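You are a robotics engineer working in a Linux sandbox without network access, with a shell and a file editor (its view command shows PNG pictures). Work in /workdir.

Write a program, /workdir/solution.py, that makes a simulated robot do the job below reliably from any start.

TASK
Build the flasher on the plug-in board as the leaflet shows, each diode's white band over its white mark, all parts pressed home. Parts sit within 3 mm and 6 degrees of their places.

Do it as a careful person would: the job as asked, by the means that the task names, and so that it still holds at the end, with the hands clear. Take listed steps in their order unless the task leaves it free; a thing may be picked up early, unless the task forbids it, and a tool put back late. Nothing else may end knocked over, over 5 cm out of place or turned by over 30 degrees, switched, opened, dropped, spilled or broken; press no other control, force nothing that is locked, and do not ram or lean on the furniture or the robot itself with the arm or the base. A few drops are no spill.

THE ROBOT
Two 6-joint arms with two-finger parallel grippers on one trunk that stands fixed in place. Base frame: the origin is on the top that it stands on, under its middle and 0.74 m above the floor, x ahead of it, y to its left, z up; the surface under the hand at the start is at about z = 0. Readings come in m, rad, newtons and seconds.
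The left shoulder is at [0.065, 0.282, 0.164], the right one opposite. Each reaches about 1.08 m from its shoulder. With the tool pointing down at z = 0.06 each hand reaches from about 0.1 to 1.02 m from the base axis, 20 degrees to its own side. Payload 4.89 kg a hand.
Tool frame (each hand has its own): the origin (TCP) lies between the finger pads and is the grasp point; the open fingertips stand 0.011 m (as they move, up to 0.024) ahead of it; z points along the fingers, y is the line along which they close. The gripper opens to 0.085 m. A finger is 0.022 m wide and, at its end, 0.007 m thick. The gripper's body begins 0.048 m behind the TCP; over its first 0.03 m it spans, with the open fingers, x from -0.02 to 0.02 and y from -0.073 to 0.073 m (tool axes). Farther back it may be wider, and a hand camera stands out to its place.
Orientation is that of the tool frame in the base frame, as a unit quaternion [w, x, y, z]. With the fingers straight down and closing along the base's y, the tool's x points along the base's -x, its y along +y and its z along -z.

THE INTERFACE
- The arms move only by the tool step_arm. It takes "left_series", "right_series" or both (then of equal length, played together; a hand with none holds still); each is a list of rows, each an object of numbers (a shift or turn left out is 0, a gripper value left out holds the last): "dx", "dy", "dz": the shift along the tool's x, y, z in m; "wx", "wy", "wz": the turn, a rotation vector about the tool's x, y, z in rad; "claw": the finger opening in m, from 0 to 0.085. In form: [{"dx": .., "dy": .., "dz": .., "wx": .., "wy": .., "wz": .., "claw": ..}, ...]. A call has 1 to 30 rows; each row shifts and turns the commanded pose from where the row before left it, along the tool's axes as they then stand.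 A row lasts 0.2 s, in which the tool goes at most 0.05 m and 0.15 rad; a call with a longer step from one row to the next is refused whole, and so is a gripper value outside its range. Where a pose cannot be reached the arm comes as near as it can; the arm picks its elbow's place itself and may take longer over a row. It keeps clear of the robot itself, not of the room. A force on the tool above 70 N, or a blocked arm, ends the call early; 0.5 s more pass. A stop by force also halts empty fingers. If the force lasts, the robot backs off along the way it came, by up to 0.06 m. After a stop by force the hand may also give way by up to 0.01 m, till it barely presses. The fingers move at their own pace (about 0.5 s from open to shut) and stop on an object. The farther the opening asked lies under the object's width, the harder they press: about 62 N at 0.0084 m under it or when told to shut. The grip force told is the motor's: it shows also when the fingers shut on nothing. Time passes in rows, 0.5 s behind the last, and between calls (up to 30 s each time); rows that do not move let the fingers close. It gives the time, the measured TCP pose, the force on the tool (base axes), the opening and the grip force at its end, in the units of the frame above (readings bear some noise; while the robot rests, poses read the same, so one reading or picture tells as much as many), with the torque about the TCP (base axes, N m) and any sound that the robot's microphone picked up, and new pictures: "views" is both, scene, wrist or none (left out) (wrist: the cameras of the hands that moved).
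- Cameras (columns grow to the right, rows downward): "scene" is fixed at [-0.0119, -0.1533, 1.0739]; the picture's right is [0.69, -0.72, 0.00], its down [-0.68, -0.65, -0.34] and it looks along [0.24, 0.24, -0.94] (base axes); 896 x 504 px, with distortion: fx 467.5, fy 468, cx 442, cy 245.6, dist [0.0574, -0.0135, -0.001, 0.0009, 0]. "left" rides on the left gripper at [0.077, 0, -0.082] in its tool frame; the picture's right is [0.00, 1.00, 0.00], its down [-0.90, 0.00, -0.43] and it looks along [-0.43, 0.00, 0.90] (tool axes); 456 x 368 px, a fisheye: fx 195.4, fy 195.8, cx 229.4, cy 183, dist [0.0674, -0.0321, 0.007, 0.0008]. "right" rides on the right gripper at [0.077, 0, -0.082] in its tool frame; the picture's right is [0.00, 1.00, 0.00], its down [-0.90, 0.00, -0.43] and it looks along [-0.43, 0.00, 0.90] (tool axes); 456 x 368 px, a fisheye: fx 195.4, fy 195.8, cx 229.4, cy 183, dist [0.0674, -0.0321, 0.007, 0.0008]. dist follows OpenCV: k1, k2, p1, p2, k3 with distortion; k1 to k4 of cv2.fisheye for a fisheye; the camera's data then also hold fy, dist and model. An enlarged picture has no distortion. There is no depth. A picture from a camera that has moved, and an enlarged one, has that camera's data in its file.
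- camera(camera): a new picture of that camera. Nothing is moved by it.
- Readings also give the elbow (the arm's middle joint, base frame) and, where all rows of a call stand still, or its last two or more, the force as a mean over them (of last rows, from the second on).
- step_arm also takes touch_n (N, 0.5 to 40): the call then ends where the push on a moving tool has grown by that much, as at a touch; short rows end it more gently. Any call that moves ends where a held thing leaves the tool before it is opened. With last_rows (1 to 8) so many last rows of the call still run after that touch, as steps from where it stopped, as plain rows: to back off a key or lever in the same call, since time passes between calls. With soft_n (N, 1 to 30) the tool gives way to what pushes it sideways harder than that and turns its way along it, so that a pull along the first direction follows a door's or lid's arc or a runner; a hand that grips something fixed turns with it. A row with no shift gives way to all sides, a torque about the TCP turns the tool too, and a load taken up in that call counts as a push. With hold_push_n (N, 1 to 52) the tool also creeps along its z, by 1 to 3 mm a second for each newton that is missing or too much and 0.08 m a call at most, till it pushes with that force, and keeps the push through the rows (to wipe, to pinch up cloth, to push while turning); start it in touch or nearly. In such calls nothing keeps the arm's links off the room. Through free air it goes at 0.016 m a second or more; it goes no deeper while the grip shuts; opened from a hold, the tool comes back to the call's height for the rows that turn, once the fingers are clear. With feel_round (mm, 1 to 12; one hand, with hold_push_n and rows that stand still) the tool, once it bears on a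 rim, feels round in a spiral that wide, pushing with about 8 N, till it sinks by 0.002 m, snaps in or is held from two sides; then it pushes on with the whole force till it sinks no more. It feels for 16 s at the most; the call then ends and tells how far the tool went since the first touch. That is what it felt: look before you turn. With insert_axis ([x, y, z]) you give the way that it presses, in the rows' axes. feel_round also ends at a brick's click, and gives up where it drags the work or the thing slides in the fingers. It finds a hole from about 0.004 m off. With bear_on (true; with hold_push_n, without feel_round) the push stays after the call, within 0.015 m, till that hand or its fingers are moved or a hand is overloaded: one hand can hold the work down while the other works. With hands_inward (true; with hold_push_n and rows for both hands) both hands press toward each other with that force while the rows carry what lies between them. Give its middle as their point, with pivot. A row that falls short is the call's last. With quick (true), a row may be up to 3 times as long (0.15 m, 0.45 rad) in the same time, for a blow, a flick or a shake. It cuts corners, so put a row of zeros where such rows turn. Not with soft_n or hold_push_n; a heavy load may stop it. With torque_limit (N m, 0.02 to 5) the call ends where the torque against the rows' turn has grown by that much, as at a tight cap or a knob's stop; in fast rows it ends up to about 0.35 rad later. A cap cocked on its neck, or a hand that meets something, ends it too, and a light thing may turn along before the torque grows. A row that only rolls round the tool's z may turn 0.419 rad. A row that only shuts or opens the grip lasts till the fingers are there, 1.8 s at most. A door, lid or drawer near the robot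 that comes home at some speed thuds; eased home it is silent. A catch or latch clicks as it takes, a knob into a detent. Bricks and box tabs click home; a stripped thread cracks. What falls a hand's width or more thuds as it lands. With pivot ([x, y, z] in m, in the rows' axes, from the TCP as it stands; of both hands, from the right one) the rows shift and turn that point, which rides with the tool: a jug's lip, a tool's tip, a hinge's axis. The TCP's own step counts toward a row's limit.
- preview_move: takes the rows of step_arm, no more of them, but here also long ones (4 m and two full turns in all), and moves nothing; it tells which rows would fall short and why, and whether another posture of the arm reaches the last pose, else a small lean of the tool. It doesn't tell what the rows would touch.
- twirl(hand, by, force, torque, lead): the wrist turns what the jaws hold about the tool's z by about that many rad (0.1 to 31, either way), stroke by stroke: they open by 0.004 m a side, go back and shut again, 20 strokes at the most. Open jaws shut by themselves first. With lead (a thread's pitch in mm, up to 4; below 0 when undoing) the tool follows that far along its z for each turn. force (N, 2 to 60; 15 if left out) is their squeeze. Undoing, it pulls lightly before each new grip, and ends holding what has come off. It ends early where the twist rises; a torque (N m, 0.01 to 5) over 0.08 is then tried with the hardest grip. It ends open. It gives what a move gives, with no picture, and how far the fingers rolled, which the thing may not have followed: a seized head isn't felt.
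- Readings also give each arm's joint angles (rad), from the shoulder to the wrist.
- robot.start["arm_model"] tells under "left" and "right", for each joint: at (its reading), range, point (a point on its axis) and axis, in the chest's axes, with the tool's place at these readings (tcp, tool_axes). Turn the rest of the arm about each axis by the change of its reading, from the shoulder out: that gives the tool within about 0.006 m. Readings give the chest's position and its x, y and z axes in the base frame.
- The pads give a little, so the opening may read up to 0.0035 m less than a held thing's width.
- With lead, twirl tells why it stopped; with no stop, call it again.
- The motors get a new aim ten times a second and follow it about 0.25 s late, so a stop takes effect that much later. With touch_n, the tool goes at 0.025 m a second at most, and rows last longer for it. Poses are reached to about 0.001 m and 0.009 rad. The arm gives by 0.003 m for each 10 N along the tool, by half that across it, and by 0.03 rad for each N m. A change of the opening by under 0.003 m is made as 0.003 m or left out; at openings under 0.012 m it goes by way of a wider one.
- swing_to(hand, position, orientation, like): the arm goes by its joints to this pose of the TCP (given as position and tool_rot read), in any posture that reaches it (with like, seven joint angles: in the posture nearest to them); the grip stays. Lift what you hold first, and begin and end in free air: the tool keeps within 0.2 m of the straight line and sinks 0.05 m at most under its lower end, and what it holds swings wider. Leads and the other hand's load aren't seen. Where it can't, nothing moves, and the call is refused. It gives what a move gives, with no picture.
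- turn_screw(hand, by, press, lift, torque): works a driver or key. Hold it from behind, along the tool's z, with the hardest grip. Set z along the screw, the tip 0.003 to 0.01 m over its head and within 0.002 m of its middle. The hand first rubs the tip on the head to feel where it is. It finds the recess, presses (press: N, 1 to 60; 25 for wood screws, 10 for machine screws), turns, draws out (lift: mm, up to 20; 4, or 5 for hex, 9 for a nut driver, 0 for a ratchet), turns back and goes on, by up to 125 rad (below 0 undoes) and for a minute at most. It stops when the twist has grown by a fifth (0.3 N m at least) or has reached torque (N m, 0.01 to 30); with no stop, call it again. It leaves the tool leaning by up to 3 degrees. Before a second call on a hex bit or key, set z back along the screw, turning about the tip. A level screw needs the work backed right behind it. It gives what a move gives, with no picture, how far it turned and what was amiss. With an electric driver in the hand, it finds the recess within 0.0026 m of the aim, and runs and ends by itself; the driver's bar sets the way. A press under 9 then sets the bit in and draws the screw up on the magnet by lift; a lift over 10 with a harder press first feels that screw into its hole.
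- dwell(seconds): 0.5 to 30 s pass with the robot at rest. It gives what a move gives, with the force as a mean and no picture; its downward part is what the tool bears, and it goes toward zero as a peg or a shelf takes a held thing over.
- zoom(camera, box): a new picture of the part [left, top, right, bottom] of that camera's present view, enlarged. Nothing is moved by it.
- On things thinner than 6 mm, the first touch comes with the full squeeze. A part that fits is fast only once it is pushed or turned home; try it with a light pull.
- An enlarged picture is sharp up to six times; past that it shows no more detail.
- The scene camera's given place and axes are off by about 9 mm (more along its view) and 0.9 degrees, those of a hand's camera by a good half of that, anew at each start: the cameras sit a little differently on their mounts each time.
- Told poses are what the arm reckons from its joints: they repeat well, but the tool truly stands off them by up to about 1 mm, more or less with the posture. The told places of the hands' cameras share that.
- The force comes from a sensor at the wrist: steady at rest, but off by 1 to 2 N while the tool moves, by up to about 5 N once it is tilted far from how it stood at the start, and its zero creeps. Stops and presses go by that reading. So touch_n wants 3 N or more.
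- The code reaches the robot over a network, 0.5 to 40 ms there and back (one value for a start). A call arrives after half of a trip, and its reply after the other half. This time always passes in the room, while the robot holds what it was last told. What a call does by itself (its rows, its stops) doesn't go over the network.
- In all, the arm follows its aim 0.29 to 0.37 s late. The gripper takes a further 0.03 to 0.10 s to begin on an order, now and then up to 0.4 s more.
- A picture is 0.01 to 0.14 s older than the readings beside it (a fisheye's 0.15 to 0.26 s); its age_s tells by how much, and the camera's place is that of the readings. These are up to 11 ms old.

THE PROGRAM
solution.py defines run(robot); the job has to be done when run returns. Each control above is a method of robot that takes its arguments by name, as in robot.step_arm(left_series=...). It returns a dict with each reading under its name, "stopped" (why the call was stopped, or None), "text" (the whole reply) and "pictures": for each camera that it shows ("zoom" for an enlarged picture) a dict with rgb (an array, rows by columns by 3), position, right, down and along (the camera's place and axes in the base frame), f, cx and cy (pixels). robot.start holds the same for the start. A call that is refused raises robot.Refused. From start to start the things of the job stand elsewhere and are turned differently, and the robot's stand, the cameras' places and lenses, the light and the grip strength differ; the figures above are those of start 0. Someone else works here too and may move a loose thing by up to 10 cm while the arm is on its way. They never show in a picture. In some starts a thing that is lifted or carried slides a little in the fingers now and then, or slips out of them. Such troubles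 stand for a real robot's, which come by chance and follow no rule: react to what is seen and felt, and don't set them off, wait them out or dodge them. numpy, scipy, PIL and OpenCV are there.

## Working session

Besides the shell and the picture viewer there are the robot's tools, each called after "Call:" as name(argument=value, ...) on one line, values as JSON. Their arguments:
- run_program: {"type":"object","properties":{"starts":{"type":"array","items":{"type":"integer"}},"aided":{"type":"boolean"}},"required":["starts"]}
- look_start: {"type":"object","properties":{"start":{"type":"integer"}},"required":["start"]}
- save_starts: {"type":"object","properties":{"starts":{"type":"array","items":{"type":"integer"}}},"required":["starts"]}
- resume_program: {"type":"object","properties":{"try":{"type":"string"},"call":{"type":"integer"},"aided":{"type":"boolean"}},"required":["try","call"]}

Start 0 reads:
time_s: 0.0
left_position: [0.567, 0.3052, 0.2816]
left_tool_rot: [0.0, 0.0, 1.0, 0.0]
left_force: [0.0, 0.0, 0.0]
left_wrist_torque: [0.0, 0.0, 0.0]
left_gripper_width: 0.0851
left_gripper_force: 0.1
left_joint angles: [-0.038, 0.037, 0.0, 1.7, 1.738, 1.571, -0.038]
left_elbow: [0.0759, 0.4139, 0.589]
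right_position: [0.5474, -0.1227, 0.2981]
right_tool_rot: [0.001, 0.0, 1.0, 0.001]
right_force: [0.0, 0.0, 0.0]
right_wrist_torque: [0.0, 0.0, 0.0]
right_gripper_width: 0.0851
right_gripper_force: 0.0
right_joint angles: [0.309, 0.152, 0.0, 1.531, 1.686, 1.569, 0.309]
right_elbow: [0.1201, -0.3941, 0.584]
chest position: [-0.0, -0.0, 0.1639]
chest axes: [[1.0, 0.0004, 0.0], [-0.0004, 1.0, 0.0], [0.0, 0.0, 1.0]]
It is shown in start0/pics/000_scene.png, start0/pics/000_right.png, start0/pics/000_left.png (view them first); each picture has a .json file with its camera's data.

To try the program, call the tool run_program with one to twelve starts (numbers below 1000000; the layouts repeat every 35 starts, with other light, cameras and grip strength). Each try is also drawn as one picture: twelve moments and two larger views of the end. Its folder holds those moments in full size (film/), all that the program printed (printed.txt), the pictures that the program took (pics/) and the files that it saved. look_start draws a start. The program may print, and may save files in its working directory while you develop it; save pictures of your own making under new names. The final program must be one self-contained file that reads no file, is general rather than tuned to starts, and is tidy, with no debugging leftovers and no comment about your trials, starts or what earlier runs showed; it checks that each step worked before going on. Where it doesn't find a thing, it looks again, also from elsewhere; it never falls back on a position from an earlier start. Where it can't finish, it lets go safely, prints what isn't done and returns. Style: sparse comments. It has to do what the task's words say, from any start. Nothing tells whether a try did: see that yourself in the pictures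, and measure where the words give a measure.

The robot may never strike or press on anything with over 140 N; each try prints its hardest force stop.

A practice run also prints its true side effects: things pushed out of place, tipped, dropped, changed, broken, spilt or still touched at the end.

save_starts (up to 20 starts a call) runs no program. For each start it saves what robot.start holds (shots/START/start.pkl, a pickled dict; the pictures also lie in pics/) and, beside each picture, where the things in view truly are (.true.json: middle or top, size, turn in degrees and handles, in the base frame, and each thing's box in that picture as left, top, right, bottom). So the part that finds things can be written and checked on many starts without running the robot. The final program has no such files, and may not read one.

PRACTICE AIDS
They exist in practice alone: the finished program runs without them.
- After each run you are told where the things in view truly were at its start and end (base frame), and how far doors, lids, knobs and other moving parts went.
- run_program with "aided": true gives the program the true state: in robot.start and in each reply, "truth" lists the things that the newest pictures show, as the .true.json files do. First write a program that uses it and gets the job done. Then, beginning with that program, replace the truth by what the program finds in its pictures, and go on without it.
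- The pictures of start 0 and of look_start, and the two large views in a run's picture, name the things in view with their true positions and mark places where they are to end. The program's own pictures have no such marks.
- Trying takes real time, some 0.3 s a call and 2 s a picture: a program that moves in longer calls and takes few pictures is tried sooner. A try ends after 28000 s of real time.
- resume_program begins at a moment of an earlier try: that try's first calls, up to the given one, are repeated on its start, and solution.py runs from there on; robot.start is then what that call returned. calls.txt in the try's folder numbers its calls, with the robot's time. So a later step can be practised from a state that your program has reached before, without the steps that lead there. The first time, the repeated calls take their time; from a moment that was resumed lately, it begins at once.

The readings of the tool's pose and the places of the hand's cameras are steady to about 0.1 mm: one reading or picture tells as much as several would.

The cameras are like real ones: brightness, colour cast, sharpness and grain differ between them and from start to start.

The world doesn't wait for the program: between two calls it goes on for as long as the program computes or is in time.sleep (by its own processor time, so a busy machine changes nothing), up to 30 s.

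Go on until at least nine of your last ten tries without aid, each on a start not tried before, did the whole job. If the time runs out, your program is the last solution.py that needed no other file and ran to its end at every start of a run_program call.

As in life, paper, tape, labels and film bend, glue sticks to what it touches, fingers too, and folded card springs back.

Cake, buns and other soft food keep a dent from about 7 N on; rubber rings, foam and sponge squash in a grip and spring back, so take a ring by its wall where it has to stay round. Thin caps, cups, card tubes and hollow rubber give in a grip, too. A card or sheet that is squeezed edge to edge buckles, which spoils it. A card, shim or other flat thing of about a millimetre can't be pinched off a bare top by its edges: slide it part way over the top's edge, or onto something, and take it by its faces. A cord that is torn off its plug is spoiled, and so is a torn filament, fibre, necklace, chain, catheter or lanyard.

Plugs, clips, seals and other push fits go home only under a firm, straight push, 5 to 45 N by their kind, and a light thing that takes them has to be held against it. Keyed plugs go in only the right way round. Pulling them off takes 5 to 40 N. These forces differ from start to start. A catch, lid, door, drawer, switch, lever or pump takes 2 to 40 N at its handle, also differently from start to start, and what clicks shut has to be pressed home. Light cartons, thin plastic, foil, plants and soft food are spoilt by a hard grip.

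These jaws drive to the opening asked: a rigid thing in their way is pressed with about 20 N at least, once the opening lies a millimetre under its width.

```bash
cd /workdir; ls -laR . | head -50; cat start0/pics/*.json; nproc; python3 -V
```

```text
.:
total 16
drwxr-xr-x  4 agent agent 4096 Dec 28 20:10 .
drwxr-xr-x 22 root  root  4096 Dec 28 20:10 ..
drwxr-xr-x  2 agent agent 4096 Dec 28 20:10 pics
drwxr-xr-x  3 agent agent 4096 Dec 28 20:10 start0

./pics:
total 8
drwxr-xr-x 2 agent agent 4096 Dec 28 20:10 .
drwxr-xr-x 4 agent agent 4096 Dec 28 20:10 ..

./start0:
total 12
drwxr-xr-x 3 agent agent 4096 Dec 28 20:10 .
drwxr-xr-x 4 agent agent 4096 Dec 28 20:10 ..
drwxr-xr-x 2 agent agent 4096 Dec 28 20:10 pics

./start0/pics:
total 1136
drwxr-xr-x 2 agent agent   4096 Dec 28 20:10 .
drwxr-xr-x 3 agent agent   4096 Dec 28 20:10 ..
-rw-r--r-- 1 agent agent    271 Jan  1  1970 000_left.json
-rw-r--r-- 1 agent agent 248393 Jan  1  1970 000_left.png
-rw-r--r-- 1 agent agent    270 Jan  1  1970 000_right.json
-rw-r--r-- 1 agent agent 227107 Jan  1  1970 000_right.png
-rw-r--r-- 1 agent agent    278 Jan  1  1970 000_scene.json
-rw-r--r-- 1 agent agent 659756 Jan  1  1970 000_scene.png
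{"position": [0.4896, 0.3053, 0.3625], "right": [-0.0016, 1.0, -0.0001], "down": [0.9022, 0.0015, 0.4314], "along": [0.4314, 0.0005, -0.9022], "f": 195.4, "cx": 229.4, "cy": 183.0, "fy": 195.8, "dist": [0.0674, -0.0321, 0.007, 0.0008], "model": "fisheye", "age_s": 0.164}{"position": [0.4694, -0.1226, 0.3795], "right": [-0.0015, 1.0, 0.0015], "down": [0.9017, 0.0008, 0.4324], "along": [0.4324, 0.002, -0.9017], "f": 195.4, "cx": 229.4, "cy": 183.0, "fy": 195.8, "dist": [0.0674, -0.0321, 0.007, 0.0008], "model": "fisheye", "age_s": 0.257}{"position": [-0.0119, -0.1533, 1.0739], "right": [0.6935, -0.7205, 0.0], "down": [-0.6777, -0.6524, -0.3393], "along": [0.2444, 0.2353, -0.9407], "f": 467.5, "cx": 442.0, "cy": 245.6, "fy": 468.0, "dist": [0.0574, -0.0135, -0.001, 0.0009, 0], "model": "radial", "age_s": 0.032}2
Python 3.13.15
```

View /workdir/start0/pics/000_scene.png

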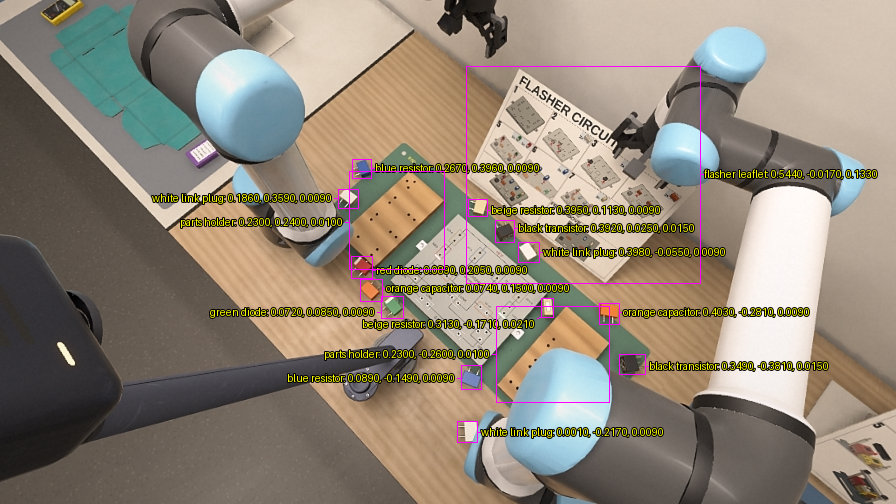

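View /workdir/start0/pics/000_right.png

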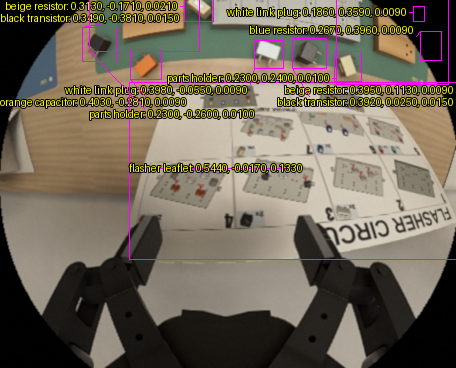

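View /workdir/start0/pics/000_left.png

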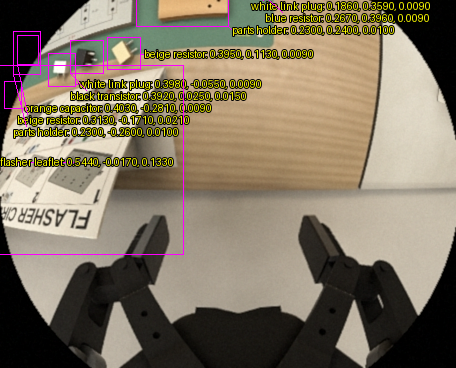

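Call:
save_starts(starts=[0,1,2,3,4,5,6,7,8,9,10,11,12,13,14,15,16,17,18,19])

```text
shots/0: start.pkl, pics/000_scene.true.json, pics/000_right.true.json, pics/000_left.true.json
shots/1: start.pkl, pics/000_scene.true.json, pics/000_right.true.json, pics/000_left.true.json
shots/2: start.pkl, pics/000_scene.true.json, pics/000_right.true.json, pics/000_left.true.json
shots/3: start.pkl, pics/000_scene.true.json, pics/000_right.true.json, pics/000_left.true.json
shots/4: start.pkl, pics/000_scene.true.json, pics/000_right.true.json, pics/000_left.true.json
shots/5: start.pkl, pics/000_scene.true.json, pics/000_right.true.json, pics/000_left.true.json
shots/6: start.pkl, pics/000_scene.true.json, pics/000_right.true.json, pics/000_left.true.json
shots/7: start.pkl, pics/000_scene.true.json, pics/000_right.true.json, pics/000_left.true.json
shots/8: start.pkl, pics/000_scene.true.json, pics/000_right.true.json, pics/000_left.true.json
shots/9: start.pkl, pics/000_scene.true.json, pics/000_right.true.json, pics/000_left.true.json
shots/10: start.pkl, pics/000_scene.true.json, pics/000_right.true.json, pics/000_left.true.json
shots/11: start.pkl, pics/000_scene.true.json, pics/000_right.true.json, pics/000_left.true.json
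shots/12: start.pkl, pics/000_scene.true.json, pics/000_right.true.json, pics/000_left.true.json
shots/13: start.pkl, pics/000_scene.true.json, pics/000_right.true.json, pics/000_left.true.json
shots/14: start.pkl, pics/000_scene.true.json, pics/000_right.true.json, pics/000_left.true.json
shots/15: start.pkl, pics/000_scene.true.json, pics/000_right.true.json, pics/000_left.true.json
shots/16: start.pkl, pics/000_scene.true.json, pics/000_right.true.json, pics/000_left.true.json
shots/17: start.pkl, pics/000_scene.true.json, pics/000_right.true.json, pics/000_left.true.json
shots/18: start.pkl, pics/000_scene.true.json, pics/000_right.true.json, pics/000_left.true.json
shots/19: start.pkl, pics/000_scene.true.json, pics/000_right.true.json, pics/000_left.true.json
```

Call:
look_start(start=1)

```text
time_s: 0.0
left_position: [0.5789, 0.158, 0.2726]
left_tool_rot: [-0.001, 0.001, 1.0, 0.0]
left_force: [0.0, 0.0, 0.0]
left_wrist_torque: [0.0, 0.0, 0.0]
left_gripper_width: 0.0853
left_gripper_force: 0.1
left_joint angles: [0.234, 0.188, 0.0, 1.553, 1.74, 1.571, 0.232]
left_elbow: [0.136, 0.395, 0.5809]
right_position: [0.6385, -0.4396, 0.2932]
right_tool_rot: [0.0, 0.001, 1.0, 0.0]
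right_force: [0.0, 0.0, 0.0]
right_wrist_torque: [0.0, 0.0, 0.0]
right_gripper_width: 0.0853
right_gripper_force: 0.1
right_joint angles: [-0.267, 0.175, 0.0, 1.517, 1.693, 1.571, -0.267]
right_elbow: [0.133, -0.433, 0.5829]
chest position: [0.0, 0.0, 0.1642]
chest axes: [[1.0, 0.0, 0.0], [0.0, 1.0, 0.0], [0.0, 0.0, 1.0]]
pictures: runs/002_start1/pics/000_scene.png, runs/002_start1/pics/000_right.png, runs/002_start1/pics/000_left.png
```

```bash
cd /workdir; ls -R shots/0 runs; cat shots/0/pics/000_scene.true.json; echo; python3 -c "
import pickle
d=pickle.load(open('shots/0/start.pkl','rb'))
for k,v in d.items():
    if k=='pictures':
        for c,p in v.items(): print(c,{a:(b if a!='rgb' else b.shape) for a,b in p.items()})
    else: print(k,':',v)
"
```

```text
runs:
002_start1

runs/002_start1:
pics

runs/002_start1/pics:
000_left.json
000_left.png
000_right.json
000_right.png
000_scene.json
000_scene.png

shots/0:
pics
start.pkl

shots/0/pics:
000_left.json
000_left.png
000_left.true.json
000_right.json
000_right.png
000_right.true.json
000_scene.json
000_scene.png
000_scene.true.json
{"time_s": 0.0, "things": [{"name": "white link plug", "centre": [0.186, 0.359, 0.009], "size": [0.038, 0.018, 0.041], "yaw": 96.0, "tilt": 90, "foot_top_z": [0.0, 0.018], "box": [338, 189, 358, 208]}, {"name": "beige resistor", "centre": [0.395, 0.113, 0.009], "size": [0.018, 0.038, 0.041], "yaw": 117.0, "tilt": 90, "foot_top_z": [0.0, 0.018], "box": [468, 199, 487, 216]}, {"name": "red diode", "centre": [0.089, 0.205, 0.009], "size": [0.018, 0.038, 0.042], "yaw": 109.0, "tilt": 90, "foot_top_z": [0.0, 0.018], "box": [351, 256, 372, 278]}, {"name": "orange capacitor", "centre": [0.074, 0.15, 0.009], "size": [0.038, 0.018, 0.041], "yaw": -90.0, "tilt": 90, "foot_top_z": [0.0, 0.018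], "box": [360, 279, 382, 301]}, {"name": "blue resistor", "centre": [0.267, 0.396, 0.009], "size": [0.018, 0.038, 0.041], "yaw": 157.0, "tilt": 90, "foot_top_z": [0.0, 0.018], "box": [352, 159, 371, 178]}, {"name": "white link plug", "centre": [0.398, -0.055, 0.009], "size": [0.038, 0.018, 0.041], "yaw": -107.0, "tilt": 90, "foot_top_z": [0.0, 0.018], "box": [518, 242, 539, 262]}, {"name": "black transistor", "centre": [0.392, 0.025, 0.015], "size": [0.03, 0.034, 0.041], "yaw": 68.0, "tilt": 90, "foot_top_z": [0.0, 0.03], "box": [495, 220, 514, 242]}, {"name": "orange capacitor", "centre": [0.403, -0.281, 0.009], "size": [0.038, 0.018, 0.041], "yaw": 124.0, "tilt": 90, "foot_top_z": [0.0, 0.018], "box": [599, 303, 619, 324]}, {"name": "blue resistor", "centre": [0.089, -0.149, 0.009], "size": [0.018, 0.038, 0.041], "yaw": 23.0, "tilt": 90, "foot_top_z": [0.0, 0.018], "box": [461, 365, 481, 389]}, {"name": "green diode", "centre": [0.072, 0.085, 0.009], "size": [0.018, 0.038, 0.042], "yaw": 175.0, "tilt": 90, "foot_top_z": [0.0, 0.018], "box": [381, 296, 403, 318]}, {"name": "white link plug", "centre": [0.001, -0.217, 0.009], "size": [0.038, 0.018, 0.041], "yaw": 46.0, "tilt": 90, "foot_top_z": [0.0, 0.018], "box": [457, 421, 477, 442]}, {"name": "beige resistor", "centre": [0.313, -0.171, 0.021], "size": [0.018, 0.038, 0.041], "yaw": 135.0, "tilt": 0, "foot_top_z": [0.0, 0.041], "box": [541, 298, 553, 317]}, {"name": "black transistor", "centre": [0.349, -0.381, 0.015], "size": [0.03, 0.034, 0.041], "yaw": -38.0, "tilt": 90, "foot_top_z": [0.0, 0.03], "box": [619, 354, 645, 374]}, {"name": "flasher leaflet", "centre": [0.544, -0.017, 0.133], "size": [0.42, 0.193, 0.265], "yaw": -87.0, "tilt": 0, "foot_top_z": [0.0, 0.265], "box": [466, 66, 700, 283]}, {"name": "parts holder",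 "centre": [0.23, 0.24, 0.01], "size": [0.118, 0.236, 0.02], "yaw": -90.0, "tilt": 0, "foot_top_z": [0.0, 0.02], "box": [349, 171, 444, 269]}, {"name": "parts holder", "centre": [0.23, -0.26, 0.01], "size": [0.118, 0.236, 0.02], "yaw": -90.0, "tilt": 0, "foot_top_z": [0.0, 0.02], "box": [496, 306, 609, 402]}]}
stopped : None
text : time_s: 0.0
left_position: [0.567, 0.3052, 0.2816]
left_tool_rot: [0.0, 0.0, 1.0, 0.0]
left_force: [0.0, 0.0, 0.0]
left_wrist_torque: [0.0, 0.0, 0.0]
left_gripper_width: 0.0851
left_gripper_force: 0.1
left_joint angles: [-0.038, 0.037, 0.0, 1.7, 1.738, 1.571, -0.038]
left_elbow: [0.0759, 0.4139, 0.589]
right_position: [0.5474, -0.1227, 0.2981]
right_tool_rot: [0.001, 0.0, 1.0, 0.001]
right_force: [0.0, 0.0, 0.0]
right_wrist_torque: [0.0, 0.0, 0.0]
right_gripper_width: 0.0851
right_gripper_force: 0.0
right_joint angles: [0.309, 0.152, 0.0, 1.531, 1.686, 1.569, 0.309]
right_elbow: [0.1201, -0.3941, 0.584]
chest position: [-0.0, -0.0, 0.1639]
chest axes: [[1.0, 0.0004, 0.0], [-0.0004, 1.0, 0.0], [0.0, 0.0, 1.0]]
time_s : 0.0
left_position : [0.567, 0.3052, 0.2816]
left_tool_rot : [0.0, 0.0, 1.0, 0.0]
left_force : [0.0, 0.0, 0.0]
left_wrist_torque : [0.0, 0.0, 0.0]
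left_gripper_width : 0.0851
left_gripper_force : 0.1
left_joint angles : [-0.038, 0.037, 0.0, 1.7, 1.738, 1.571, -0.038]
left_elbow : [0.0759, 0.4139, 0.589]
right_position : [0.5474, -0.1227, 0.2981]
right_tool_rot : [0.001, 0.0, 1.0, 0.001]
right_force : [0.0, 0.0, 0.0]
right_wrist_torque : [0.0, 0.0, 0.0]
right_gripper_width : 0.0851
right_gripper_force : 0.0
right_joint angles : [0.309, 0.152, 0.0, 1.531, 1.686, 1.569, 0.309]
right_elbow : [0.1201, -0.3941, 0.584]
chest position : [-0.0, -0.0, 0.1639]
chest axes : [[1.0, 0.0004, 0.0], [-0.0004, 1.0, 0.0], [0.0, 0.0, 1.0]]
scene {'position': array([-0.0119, -0.1533,  1.0739]), 'right': array([ 0.6935, -0.7205,  0.    ]), 'down': array([-0.6777, -0.6524, -0.3393]), 'along': array([ 0.2444,  0.2353, -0.9407]), 'f': 467.5, 'cx': 442.0, 'cy': 245.6, 'fy': 468.0, 'dist': array([ 0.0574, -0.0135, -0.001 ,  0.0009,  0.    ]), 'model': 'radial', 'age_s': 0.032, 'rgb': (504, 896, 3)}
right {'position': array([ 0.4694, -0.1226,  0.3795]), 'right': array([-0.0015,  1.    ,  0.0015]), 'down': array([9.017e-01, 8.000e-04, 4.324e-01]), 'along': array([ 0.4324,  0.002 , -0.9017]), 'f': 195.4, 'cx': 229.4, 'cy': 183.0, 'fy': 195.8, 'dist': array([ 0.0674, -0.0321,  0.007 ,  0.0008]), 'model': 'fisheye', 'age_s': 0.257, 'rgb': (368, 456, 3)}
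left {'position': array([0.4896, 0.3053, 0.3625]), 'right': array([-1.6e-03,  1.0e+00, -1.0e-04]), 'down': array([0.9022, 0.0015, 0.4314]), 'along': array([ 4.314e-01,  5.000e-04, -9.022e-01]), 'f': 195.4, 'cx': 229.4, 'cy': 183.0, 'fy': 195.8, 'dist': array([ 0.0674, -0.0321,  0.007 ,  0.0008]), 'model': 'fisheye', 'age_s': 0.164, 'rgb': (368, 456, 3)}
arm_model : {'left': {'at': [-0.03787, 0.037, 0.0, 1.70082, 1.73835, 1.5708, -0.03752], 'range': [[-2.96706, 2.96706], [-1.65806, 1.95477], [0.0, 0.0], [0.03491, 2.86234], [-1.15192, 4.76475], [-2.96706, 2.96706], [-3.05433, 3.05433]], 'point': [[0.06, 0.42, 0.0], [0.0652, 0.2821, 0.0], [0.0652, 0.2821, 0.0], [0.076, 0.4136, 0.4247], [0.4623, 0.4282, 0.3596], [0.4671, 0.3013, 0.3596], [0.5671, 0.3051, 0.2596]], 'axis': [[0.0, 0.0, -1.0], [-0.0378, 0.9993, 0.0], [0.0, 0.0, 0.0], [-0.0378, 0.9993, 0.0], [0.0378, -0.9993, 0.0], [0.9993, 0.0378, 0.0005], [-0.0005, -0.0001, 1.0]], 'slides': [False, False, False, False, False, False, False], 'tcp': [0.5671, 0.3051, 0.1176], 'tool_axes': [[-1.0, -0.0002, -0.0005], [-0.0002, 1.0, 0.0001], [0.0005, 0.0001, -1.0]]}, 'right': {'at': [0.3098, 0.15254, 0.0, 1.53083, 1.68564, 1.56957, 0.30962], 'range': [[-2.96706, 2.96706], [-1.65806, 1.95477], [0.0, 0.0], [0.03491, 2.86234], [-1.15192, 4.76475], [-2.96706, 2.96706], [-3.05433, 3.05433]], 'point': [[0.06, -0.42, 0.0], [0.0179, -0.2886, 0.0], [0.0179, -0.2886, 0.0], [0.1193, -0.3937, 0.4201], [0.4903, -0.2749, 0.3761], [0.4516, -0.154, 0.3761], [0.547, -0.1233, 0.2763]], 'axis': [[0.0, 0.0, 1.0], [-0.3048, 0.9524, 0.0], [0.0, 0.0, 0.0], [-0.3048, 0.9524, 0.0], [0.3048, -0.9524, 0.0], [-0.9524, -0.3048, -0.0023], [0.0018, 0.0019, -1.0]], 'slides': [False, False, False, False, False, False, False], 'tcp': [0.5473, -0.123, 0.1343], 'tool_axes':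 [[-1.0, -0.0002, -0.0018], [-0.0002, 1.0, 0.0019], [0.0018, 0.0019, -1.0]]}}
```

View /workdir/runs/002_start1/pics/000_scene.png

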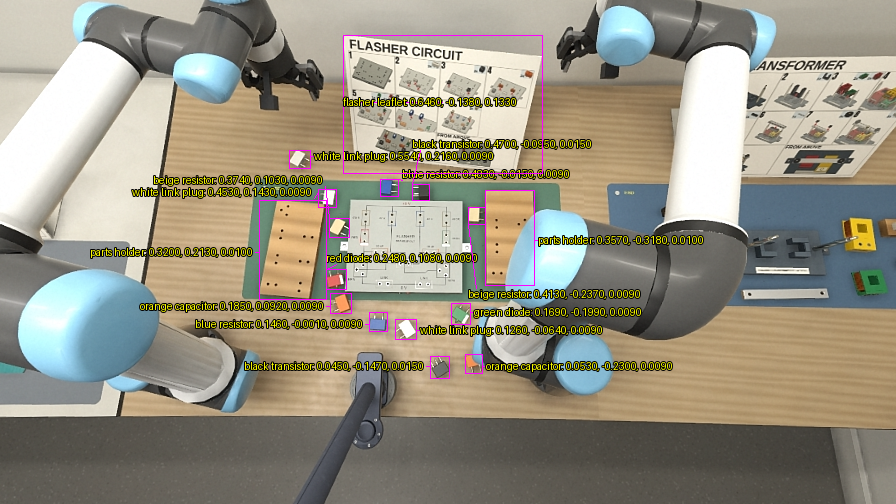

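Call:
save_starts(starts=[20,21,22,23,24,25,26,27,28,29,30,31,32,33,34])

```text
shots/20: start.pkl, pics/000_scene.true.json, pics/000_right.true.json, pics/000_left.true.json
shots/21: start.pkl, pics/000_scene.true.json, pics/000_right.true.json, pics/000_left.true.json
shots/22: start.pkl, pics/000_scene.true.json, pics/000_right.true.json, pics/000_left.true.json
shots/23: start.pkl, pics/000_scene.true.json, pics/000_right.true.json, pics/000_left.true.json
shots/24: start.pkl, pics/000_scene.true.json, pics/000_right.true.json, pics/000_left.true.json
shots/25: start.pkl, pics/000_scene.true.json, pics/000_right.true.json, pics/000_left.true.json
shots/26: start.pkl, pics/000_scene.true.json, pics/000_right.true.json, pics/000_left.true.json
shots/27: start.pkl, pics/000_scene.true.json, pics/000_right.true.json, pics/000_left.true.json
shots/28: start.pkl, pics/000_scene.true.json, pics/000_right.true.json, pics/000_left.true.json
shots/29: start.pkl, pics/000_scene.true.json, pics/000_right.true.json, pics/000_left.true.json
shots/30: start.pkl, pics/000_scene.true.json, pics/000_right.true.json, pics/000_left.true.json
shots/31: start.pkl, pics/000_scene.true.json, pics/000_right.true.json, pics/000_left.true.json
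shots/32: start.pkl, pics/000_scene.true.json, pics/000_right.true.json, pics/000_left.true.json
shots/33: start.pkl, pics/000_scene.true.json, pics/000_right.true.json, pics/000_left.true.json
shots/34: start.pkl, pics/000_scene.true.json, pics/000_right.true.json, pics/000_left.true.json
```

```bash
cd /workdir; mkdir -p v; cat > mont.py <<'E'
import pickle,cv2,numpy as np,json
ims=[]
for s in range(35):
    d=pickle.load(open(f'shots/{s}/start.pkl','rb'))
    im=d['pictures']['scene']['rgb'][:,:,::-1].copy()
    cv2.putText(im,str(s),(10,30),0,1,(0,0,255),2)
    ims.append(im)
ims.append(ims[0]*0)
for k in range(6):
    a=ims[k*6:k*6+6]
    cv2.imwrite(f'v/m{k}.png',np.vstack([np.hstack(a[i:i+2]) for i in (0,2,4)]))
E
python3 mont.py
python3 - <<'E'
import json,pickle
for s in range(35):
    t={}
    for c in ('scene','left','right'):
        for th in json.load(open(f'/workdir/shots/{s}/pics/000_{c}.true.json'))['things']:
            t[(th['name'],tuple(th['centre']))]=th
    d=pickle.load(open(f'/workdir/shots/{s}/start.pkl','rb'))
    print('==',s,len(t),d['left_position'],d['right_position'],d['pictures']['scene']['position'])
    if s<5:
      for k,th in sorted(t.items()):
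        print('   ',th['name'],th['centre'],th['size'],th['yaw'],th['tilt'],th['foot_top_z'])
E
```

```text
== 0 16 [0.567, 0.3052, 0.2816] [0.5474, -0.1227, 0.2981] [-0.0119 -0.1533  1.0739]
    beige resistor [0.313, -0.171, 0.021] [0.018, 0.038, 0.041] 135.0 0 [0.0, 0.041]
    beige resistor [0.395, 0.113, 0.009] [0.018, 0.038, 0.041] 117.0 90 [0.0, 0.018]
    black transistor [0.349, -0.381, 0.015] [0.03, 0.034, 0.041] -38.0 90 [0.0, 0.03]
    black transistor [0.392, 0.025, 0.015] [0.03, 0.034, 0.041] 68.0 90 [0.0, 0.03]
    blue resistor [0.089, -0.149, 0.009] [0.018, 0.038, 0.041] 23.0 90 [0.0, 0.018]
    blue resistor [0.267, 0.396, 0.009] [0.018, 0.038, 0.041] 157.0 90 [0.0, 0.018]
    flasher leaflet [0.544, -0.017, 0.133] [0.42, 0.193, 0.265] -87.0 0 [0.0, 0.265]
    green diode [0.072, 0.085, 0.009] [0.018, 0.038, 0.042] 175.0 90 [0.0, 0.018]
    orange capacitor [0.074, 0.15, 0.009] [0.038, 0.018, 0.041] -90.0 90 [0.0, 0.018]
    orange capacitor [0.403, -0.281, 0.009] [0.038, 0.018, 0.041] 124.0 90 [0.0, 0.018]
    parts holder [0.23, -0.26, 0.01] [0.118, 0.236, 0.02] -90.0 0 [0.0, 0.02]
    parts holder [0.23, 0.24, 0.01] [0.118, 0.236, 0.02] -90.0 0 [0.0, 0.02]
    red diode [0.089, 0.205, 0.009] [0.018, 0.038, 0.042] 109.0 90 [0.0, 0.018]
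    white link plug [0.001, -0.217, 0.009] [0.038, 0.018, 0.041] 46.0 90 [0.0, 0.018]
    white link plug [0.186, 0.359, 0.009] [0.038, 0.018, 0.041] 96.0 90 [0.0, 0.018]
    white link plug [0.398, -0.055, 0.009] [0.038, 0.018, 0.041] -107.0 90 [0.0, 0.018]
== 1 16 [0.5789, 0.158, 0.2726] [0.6385, -0.4396, 0.2932] [ 0.0653 -0.1549  1.1075]
    beige resistor [0.374, 0.103, 0.009] [0.018, 0.038, 0.041] -116.0 90 [0.0, 0.018]
    beige resistor [0.413, -0.237, 0.009] [0.018, 0.038, 0.041] 48.0 90 [0.0, 0.018]
    black transistor [0.045, -0.147, 0.015] [0.03, 0.034, 0.041] 32.0 90 [0.0, 0.03]
    black transistor [0.47, -0.095, 0.015] [0.03, 0.034, 0.041] 94.0 90 [0.0, 0.03]
    blue resistor [0.146, -0.001, 0.009] [0.018, 0.038, 0.041] -3.0 90 [0.0, 0.018]
    blue resistor [0.483, -0.015, 0.009] [0.018, 0.038, 0.041] -95.0 90 [0.0, 0.018]
    flasher leaflet [0.646, -0.138, 0.133] [0.42, 0.193, 0.265] -96.0 0 [0.0, 0.265]
    green diode [0.169, -0.199, 0.009] [0.018, 0.038, 0.042] -32.0 90 [0.0, 0.018]
    orange capacitor [0.053, -0.23, 0.009] [0.038, 0.018, 0.041] 106.0 90 [0.0, 0.018]
    orange capacitor [0.185, 0.092, 0.009] [0.038, 0.018, 0.041] 22.0 90 [0.0, 0.018]
    parts holder [0.32, 0.213, 0.01] [0.118, 0.236, 0.02] -95.0 0 [0.0, 0.02]
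    parts holder [0.357, -0.318, 0.01] [0.118, 0.236, 0.02] -90.0 0 [0.0, 0.02]
    red diode [0.248, 0.108, 0.009] [0.018, 0.038, 0.042] -65.0 90 [0.0, 0.018]
    white link plug [0.126, -0.064, 0.009] [0.038, 0.018, 0.041] 34.0 90 [0.0, 0.018]
    white link plug [0.453, 0.143, 0.009] [0.038, 0.018, 0.041] -4.0 90 [0.0, 0.018]
    white link plug [0.554, 0.216, 0.009] [0.038, 0.018, 0.041] 154.0 90 [0.0, 0.018]
== 2 16 [0.5654, 0.3062, 0.2751] [0.5445, -0.1342, 0.2531] [0.0164 0.2462 1.0553]
    beige resistor [0.064, -0.173, 0.009] [0.018, 0.038, 0.041] 37.0 90 [0.0, 0.018]
    beige resistor [0.549, 0.28, 0.009] [0.018, 0.038, 0.041] -137.0 90 [0.0, 0.018]
    black transistor [0.198, -0.337, 0.015] [0.03, 0.034, 0.041] 36.0 90 [0.0, 0.03]
    black transistor [0.371, 0.203, 0.017] [0.03, 0.034, 0.041] -59.0 90 [0.0, 0.034]
    blue resistor [0.476, -0.101, 0.009] [0.018, 0.038, 0.041] 134.0 90 [0.0, 0.018]
    blue resistor [0.481, 0.153, 0.009] [0.018, 0.038, 0.041] -69.0 90 [0.0, 0.018]
    flasher leaflet [0.624, -0.022, 0.133] [0.42, 0.193, 0.265] -92.0 0 [0.0, 0.265]
    green diode [0.148, -0.065, 0.009] [0.018, 0.038, 0.042] 67.0 90 [0.0, 0.018]
    orange capacitor [0.227, -0.133, 0.009] [0.038, 0.018, 0.041] 0.0 90 [0.0, 0.018]
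    orange capacitor [0.436, 0.444, 0.009] [0.038, 0.018, 0.041] -66.0 90 [0.0, 0.018]
    parts holder [0.33, 0.29, 0.01] [0.118, 0.236, 0.02] -90.0 0 [0.0, 0.02]
    parts holder [0.334, -0.212, 0.01] [0.118, 0.236, 0.02] -90.0 0 [0.0, 0.02]
    red diode [0.235, 0.404, 0.009] [0.018, 0.038, 0.042] 135.0 90 [0.0, 0.018]
    white link plug [0.149, 0.026, 0.009] [0.038, 0.018, 0.041] 173.0 90 [0.0, 0.018]
    white link plug [0.414, -0.315, 0.009] [0.038, 0.018, 0.041] 83.0 90 [0.0, 0.018]
    white link plug [0.522, 0.357, 0.009] [0.038, 0.018, 0.041] -103.0 90 [0.0, 0.018]
== 3 15 [0.5106, 0.4768, 0.3397] [0.5582, -0.0588, 0.2918] [1.0000e-03 1.3110e-01 1.1567e+00]
    beige resistor [0.437, -0.071, 0.009] [0.018, 0.038, 0.041] -44.0 90 [0.0, 0.018]
    beige resistor [0.459, 0.371, 0.009] [0.018, 0.038, 0.041] -41.0 90 [0.0, 0.018]
    black transistor [0.073, -0.187, 0.015] [0.03, 0.034, 0.041] 149.0 90 [0.0, 0.03]
    black transistor [0.106, 0.081, 0.015] [0.03, 0.034, 0.041] -53.0 90 [0.0, 0.03]
    blue resistor [0.103, -0.287, 0.009] [0.018, 0.038, 0.041] -60.0 90 [0.0, 0.018]
    blue resistor [0.308, 0.37, 0.009] [0.018, 0.038, 0.041] 133.0 90 [0.0, 0.018]
    flasher leaflet [0.583, -0.031, 0.133] [0.42, 0.193, 0.265] -88.0 0 [0.0, 0.265]
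    green diode [0.066, -0.071, 0.009] [0.018, 0.038, 0.042] -163.0 90 [0.0, 0.018]
    orange capacitor [0.136, -0.095, 0.009] [0.038, 0.018, 0.041] 169.0 90 [0.0, 0.018]
    orange capacitor [0.19, 0.346, 0.009] [0.038, 0.018, 0.041] 19.0 90 [0.0, 0.018]
    parts holder [0.28, -0.26, 0.01] [0.118, 0.236, 0.02] -90.0 0 [0.0, 0.02]
    red diode [0.496, 0.277, 0.009] [0.018, 0.038, 0.042] 178.0 90 [0.0, 0.018]
    white link plug [0.25, -0.35, 0.009] [0.038, 0.018, 0.041] 29.0 90 [0.0, 0.018]
    white link plug [0.426, 0.137, 0.009] [0.038, 0.018, 0.041] -126.0 90 [0.0, 0.018]
    white link plug [0.431, -0.148, 0.009] [0.038, 0.018, 0.041] -110.0 90 [0.0, 0.018]
== 4 16 [0.3505, 0.8884, 0.3212] [0.4655, 0.0941, 0.2716] [-0.4153  1.0971  0.3232]
    beige resistor [0.128, -0.019, 0.009] [0.018, 0.038, 0.041] -113.0 90 [0.0, 0.018]
    beige resistor [0.144, 0.53, 0.009] [0.018, 0.038, 0.041] 131.0 90 [0.0, 0.018]
    black transistor [0.275, 0.767, 0.015] [0.03, 0.034, 0.041] 53.0 90 [0.0, 0.03]
    black transistor [0.463, 0.185, 0.015] [0.03, 0.034, 0.041] -171.0 90 [0.0, 0.03]
    blue resistor [0.283, 0.172, 0.009] [0.018, 0.038, 0.041] 119.0 90 [0.0, 0.018]
    blue resistor [0.416, 0.506, 0.009] [0.018, 0.038, 0.041] -87.0 90 [0.0, 0.018]
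    flasher leaflet [0.658, 0.307, 0.133] [0.42, 0.193, 0.265] -88.0 0 [0.0, 0.265]
    green diode [0.236, -0.068, 0.009] [0.018, 0.038, 0.042] -52.0 90 [0.0, 0.018]
    orange capacitor [0.494, 0.257, 0.009] [0.038, 0.018, 0.041] 108.0 90 [0.0, 0.018]
    orange capacitor [0.498, 0.492, 0.009] [0.038, 0.018, 0.041] 134.0 90 [0.0, 0.018]
    parts case [0.135, 1.065, 0.009] [0.051, 0.093, 0.017] -94.0 0 [0.0, 0.017]
    parts holder [0.33, 0.09, 0.01] [0.118, 0.236, 0.02] -90.0 0 [0.0, 0.02]
    red diode [0.179, 0.344, 0.009] [0.018, 0.038, 0.042] -112.0 90 [0.0, 0.018]
    white link plug [0.1, 0.612, 0.009] [0.038, 0.018, 0.041] -77.0 90 [0.0, 0.018]
    white link plug [0.101, 0.115, 0.009] [0.038, 0.018, 0.041] -5.0 90 [0.0, 0.018]
    white link plug [0.384, 0.714, 0.009] [0.038, 0.018, 0.041] 84.0 90 [0.0, 0.018]
== 5 16 [0.4962, 0.2601, 0.2894] [0.5742, -0.1776, 0.3495] [0.0592 0.2802 1.0425]
== 6 16 [0.5289, 0.4787, 0.2991] [0.5565, -0.0707, 0.3167] [0.0872 0.2005 1.1211]
== 7 15 [0.6246, 0.3188, 0.3392] [0.6541, -0.2275, 0.2909] [0.0574 0.1051 1.135 ]
== 8 16 [0.4758, 0.4301, 0.3006] [0.6215, -0.127, 0.2647] [0.0881 0.2352 1.0547]
== 9 15 [0.612, 0.2389, 0.2423] [0.6146, -0.3221, 0.285] [0.0996 0.1422 1.1053]
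== 10 15 [0.6253, 0.3282, 0.3258] [0.5829, -0.1707, 0.2636] [-0.0337  0.0045  1.1288]
== 11 16 [0.5892, 0.2841, 0.3451] [0.5462, -0.1266, 0.2907] [ 0.0497 -0.1029  1.123 ]
== 12 15 [0.5695, 0.3734, 0.3073] [0.5588, -0.0525, 0.3371] [-0.0044  0.1035  1.1466]
== 13 16 [0.4617, 0.4357, 0.3019] [0.5568, -0.0692, 0.2734] [ 0.1763 -0.7219  0.6874]
== 14 16 [0.5725, 0.5181, 0.277] [0.557, -0.067, 0.3135] [-0.01   -0.0421  1.1159]
== 15 16 [0.5279, 0.3527, 0.3149] [0.5478, -0.1206, 0.3434] [-0.0428  0.048   1.059 ]
== 16 16 [0.4222, 0.5144, 0.3175] [0.4734, 0.0426, 0.2475] [-0.3923  0.9613  1.4943]
== 17 16 [0.5496, 0.4555, 0.3138] [0.4744, 0.017, 0.2746] [-2.0000e-04 -1.0920e-01  1.0991e+00]
== 18 16 [0.5335, 0.1735, 0.3004] [0.5262, -0.1943, 0.3176] [ 0.0404 -0.0909  1.0708]
== 19 16 [0.4737, 0.5041, 0.3463] [0.4738, 0.0341, 0.3093] [0.0133 0.0454 1.1302]
== 20 15 [0.4608, 0.3217, 0.2667] [0.6371, -0.0904, 0.2577] [0.016  0.1806 1.0254]
== 21 15 [0.5045, 0.3804, 0.2441] [0.5392, -0.1549, 0.3491] [ 0.0657 -0.7927  0.4847]
== 22 16 [0.5435, 0.1392, 0.3281] [0.535, -0.4342, 0.3095] [0.0167 0.0452 1.152 ]
== 23 15 [0.4927, 0.2677, 0.25] [0.6117, -0.1667, 0.3051] [-0.0734 -0.0758  1.0128]
== 24 16 [0.5093, 0.33, 0.2699] [0.543, -0.1413, 0.2729] [ 0.0098 -0.0143  1.0854]
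== 25 15 [0.5658, 0.4851, 0.3406] [0.5594, -0.0449, 0.2673] [-0.1427  0.1304  1.1372]
== 26 16 [0.5751, 0.5471, 0.2974] [0.3875, 0.0098, 0.348] [-0.6752  1.5266  0.435 ]
== 27 16 [0.4633, 0.627, 0.3215] [0.385, 0.0482, 0.3184] [-0.4876  1.2233  0.7052]
== 28 16 [0.5057, 0.2436, 0.2478] [0.5995, -0.2457, 0.2543] [-0.0944  0.0021  1.0517]
== 29 16 [0.5872, 0.1855, 0.3189] [0.5332, -0.1739, 0.3279] [0.1058 0.012  1.1234]
== 30 16 [0.5329, 0.3778, 0.2965] [0.5574, -0.0659, 0.2843] [0.0104 0.0592 1.0139]
== 31 16 [0.5234, 0.2024, 0.2851] [0.6199, -0.1534, 0.2753] [-0.0075 -0.0331  1.0832]
== 32 16 [0.642, 0.2324, 0.2731] [0.6282, -0.3939, 0.3237] [-0.2104  0.0284  1.4331]
== 33 16 [0.5291, 0.3159, 0.3035] [0.5439, -0.1356, 0.2693] [0.1181 0.1608 1.0554]
== 34 16 [0.5263, 0.2936, 0.3466] [0.651, -0.2741, 0.2813] [0.1087 0.055  1.0829]
```

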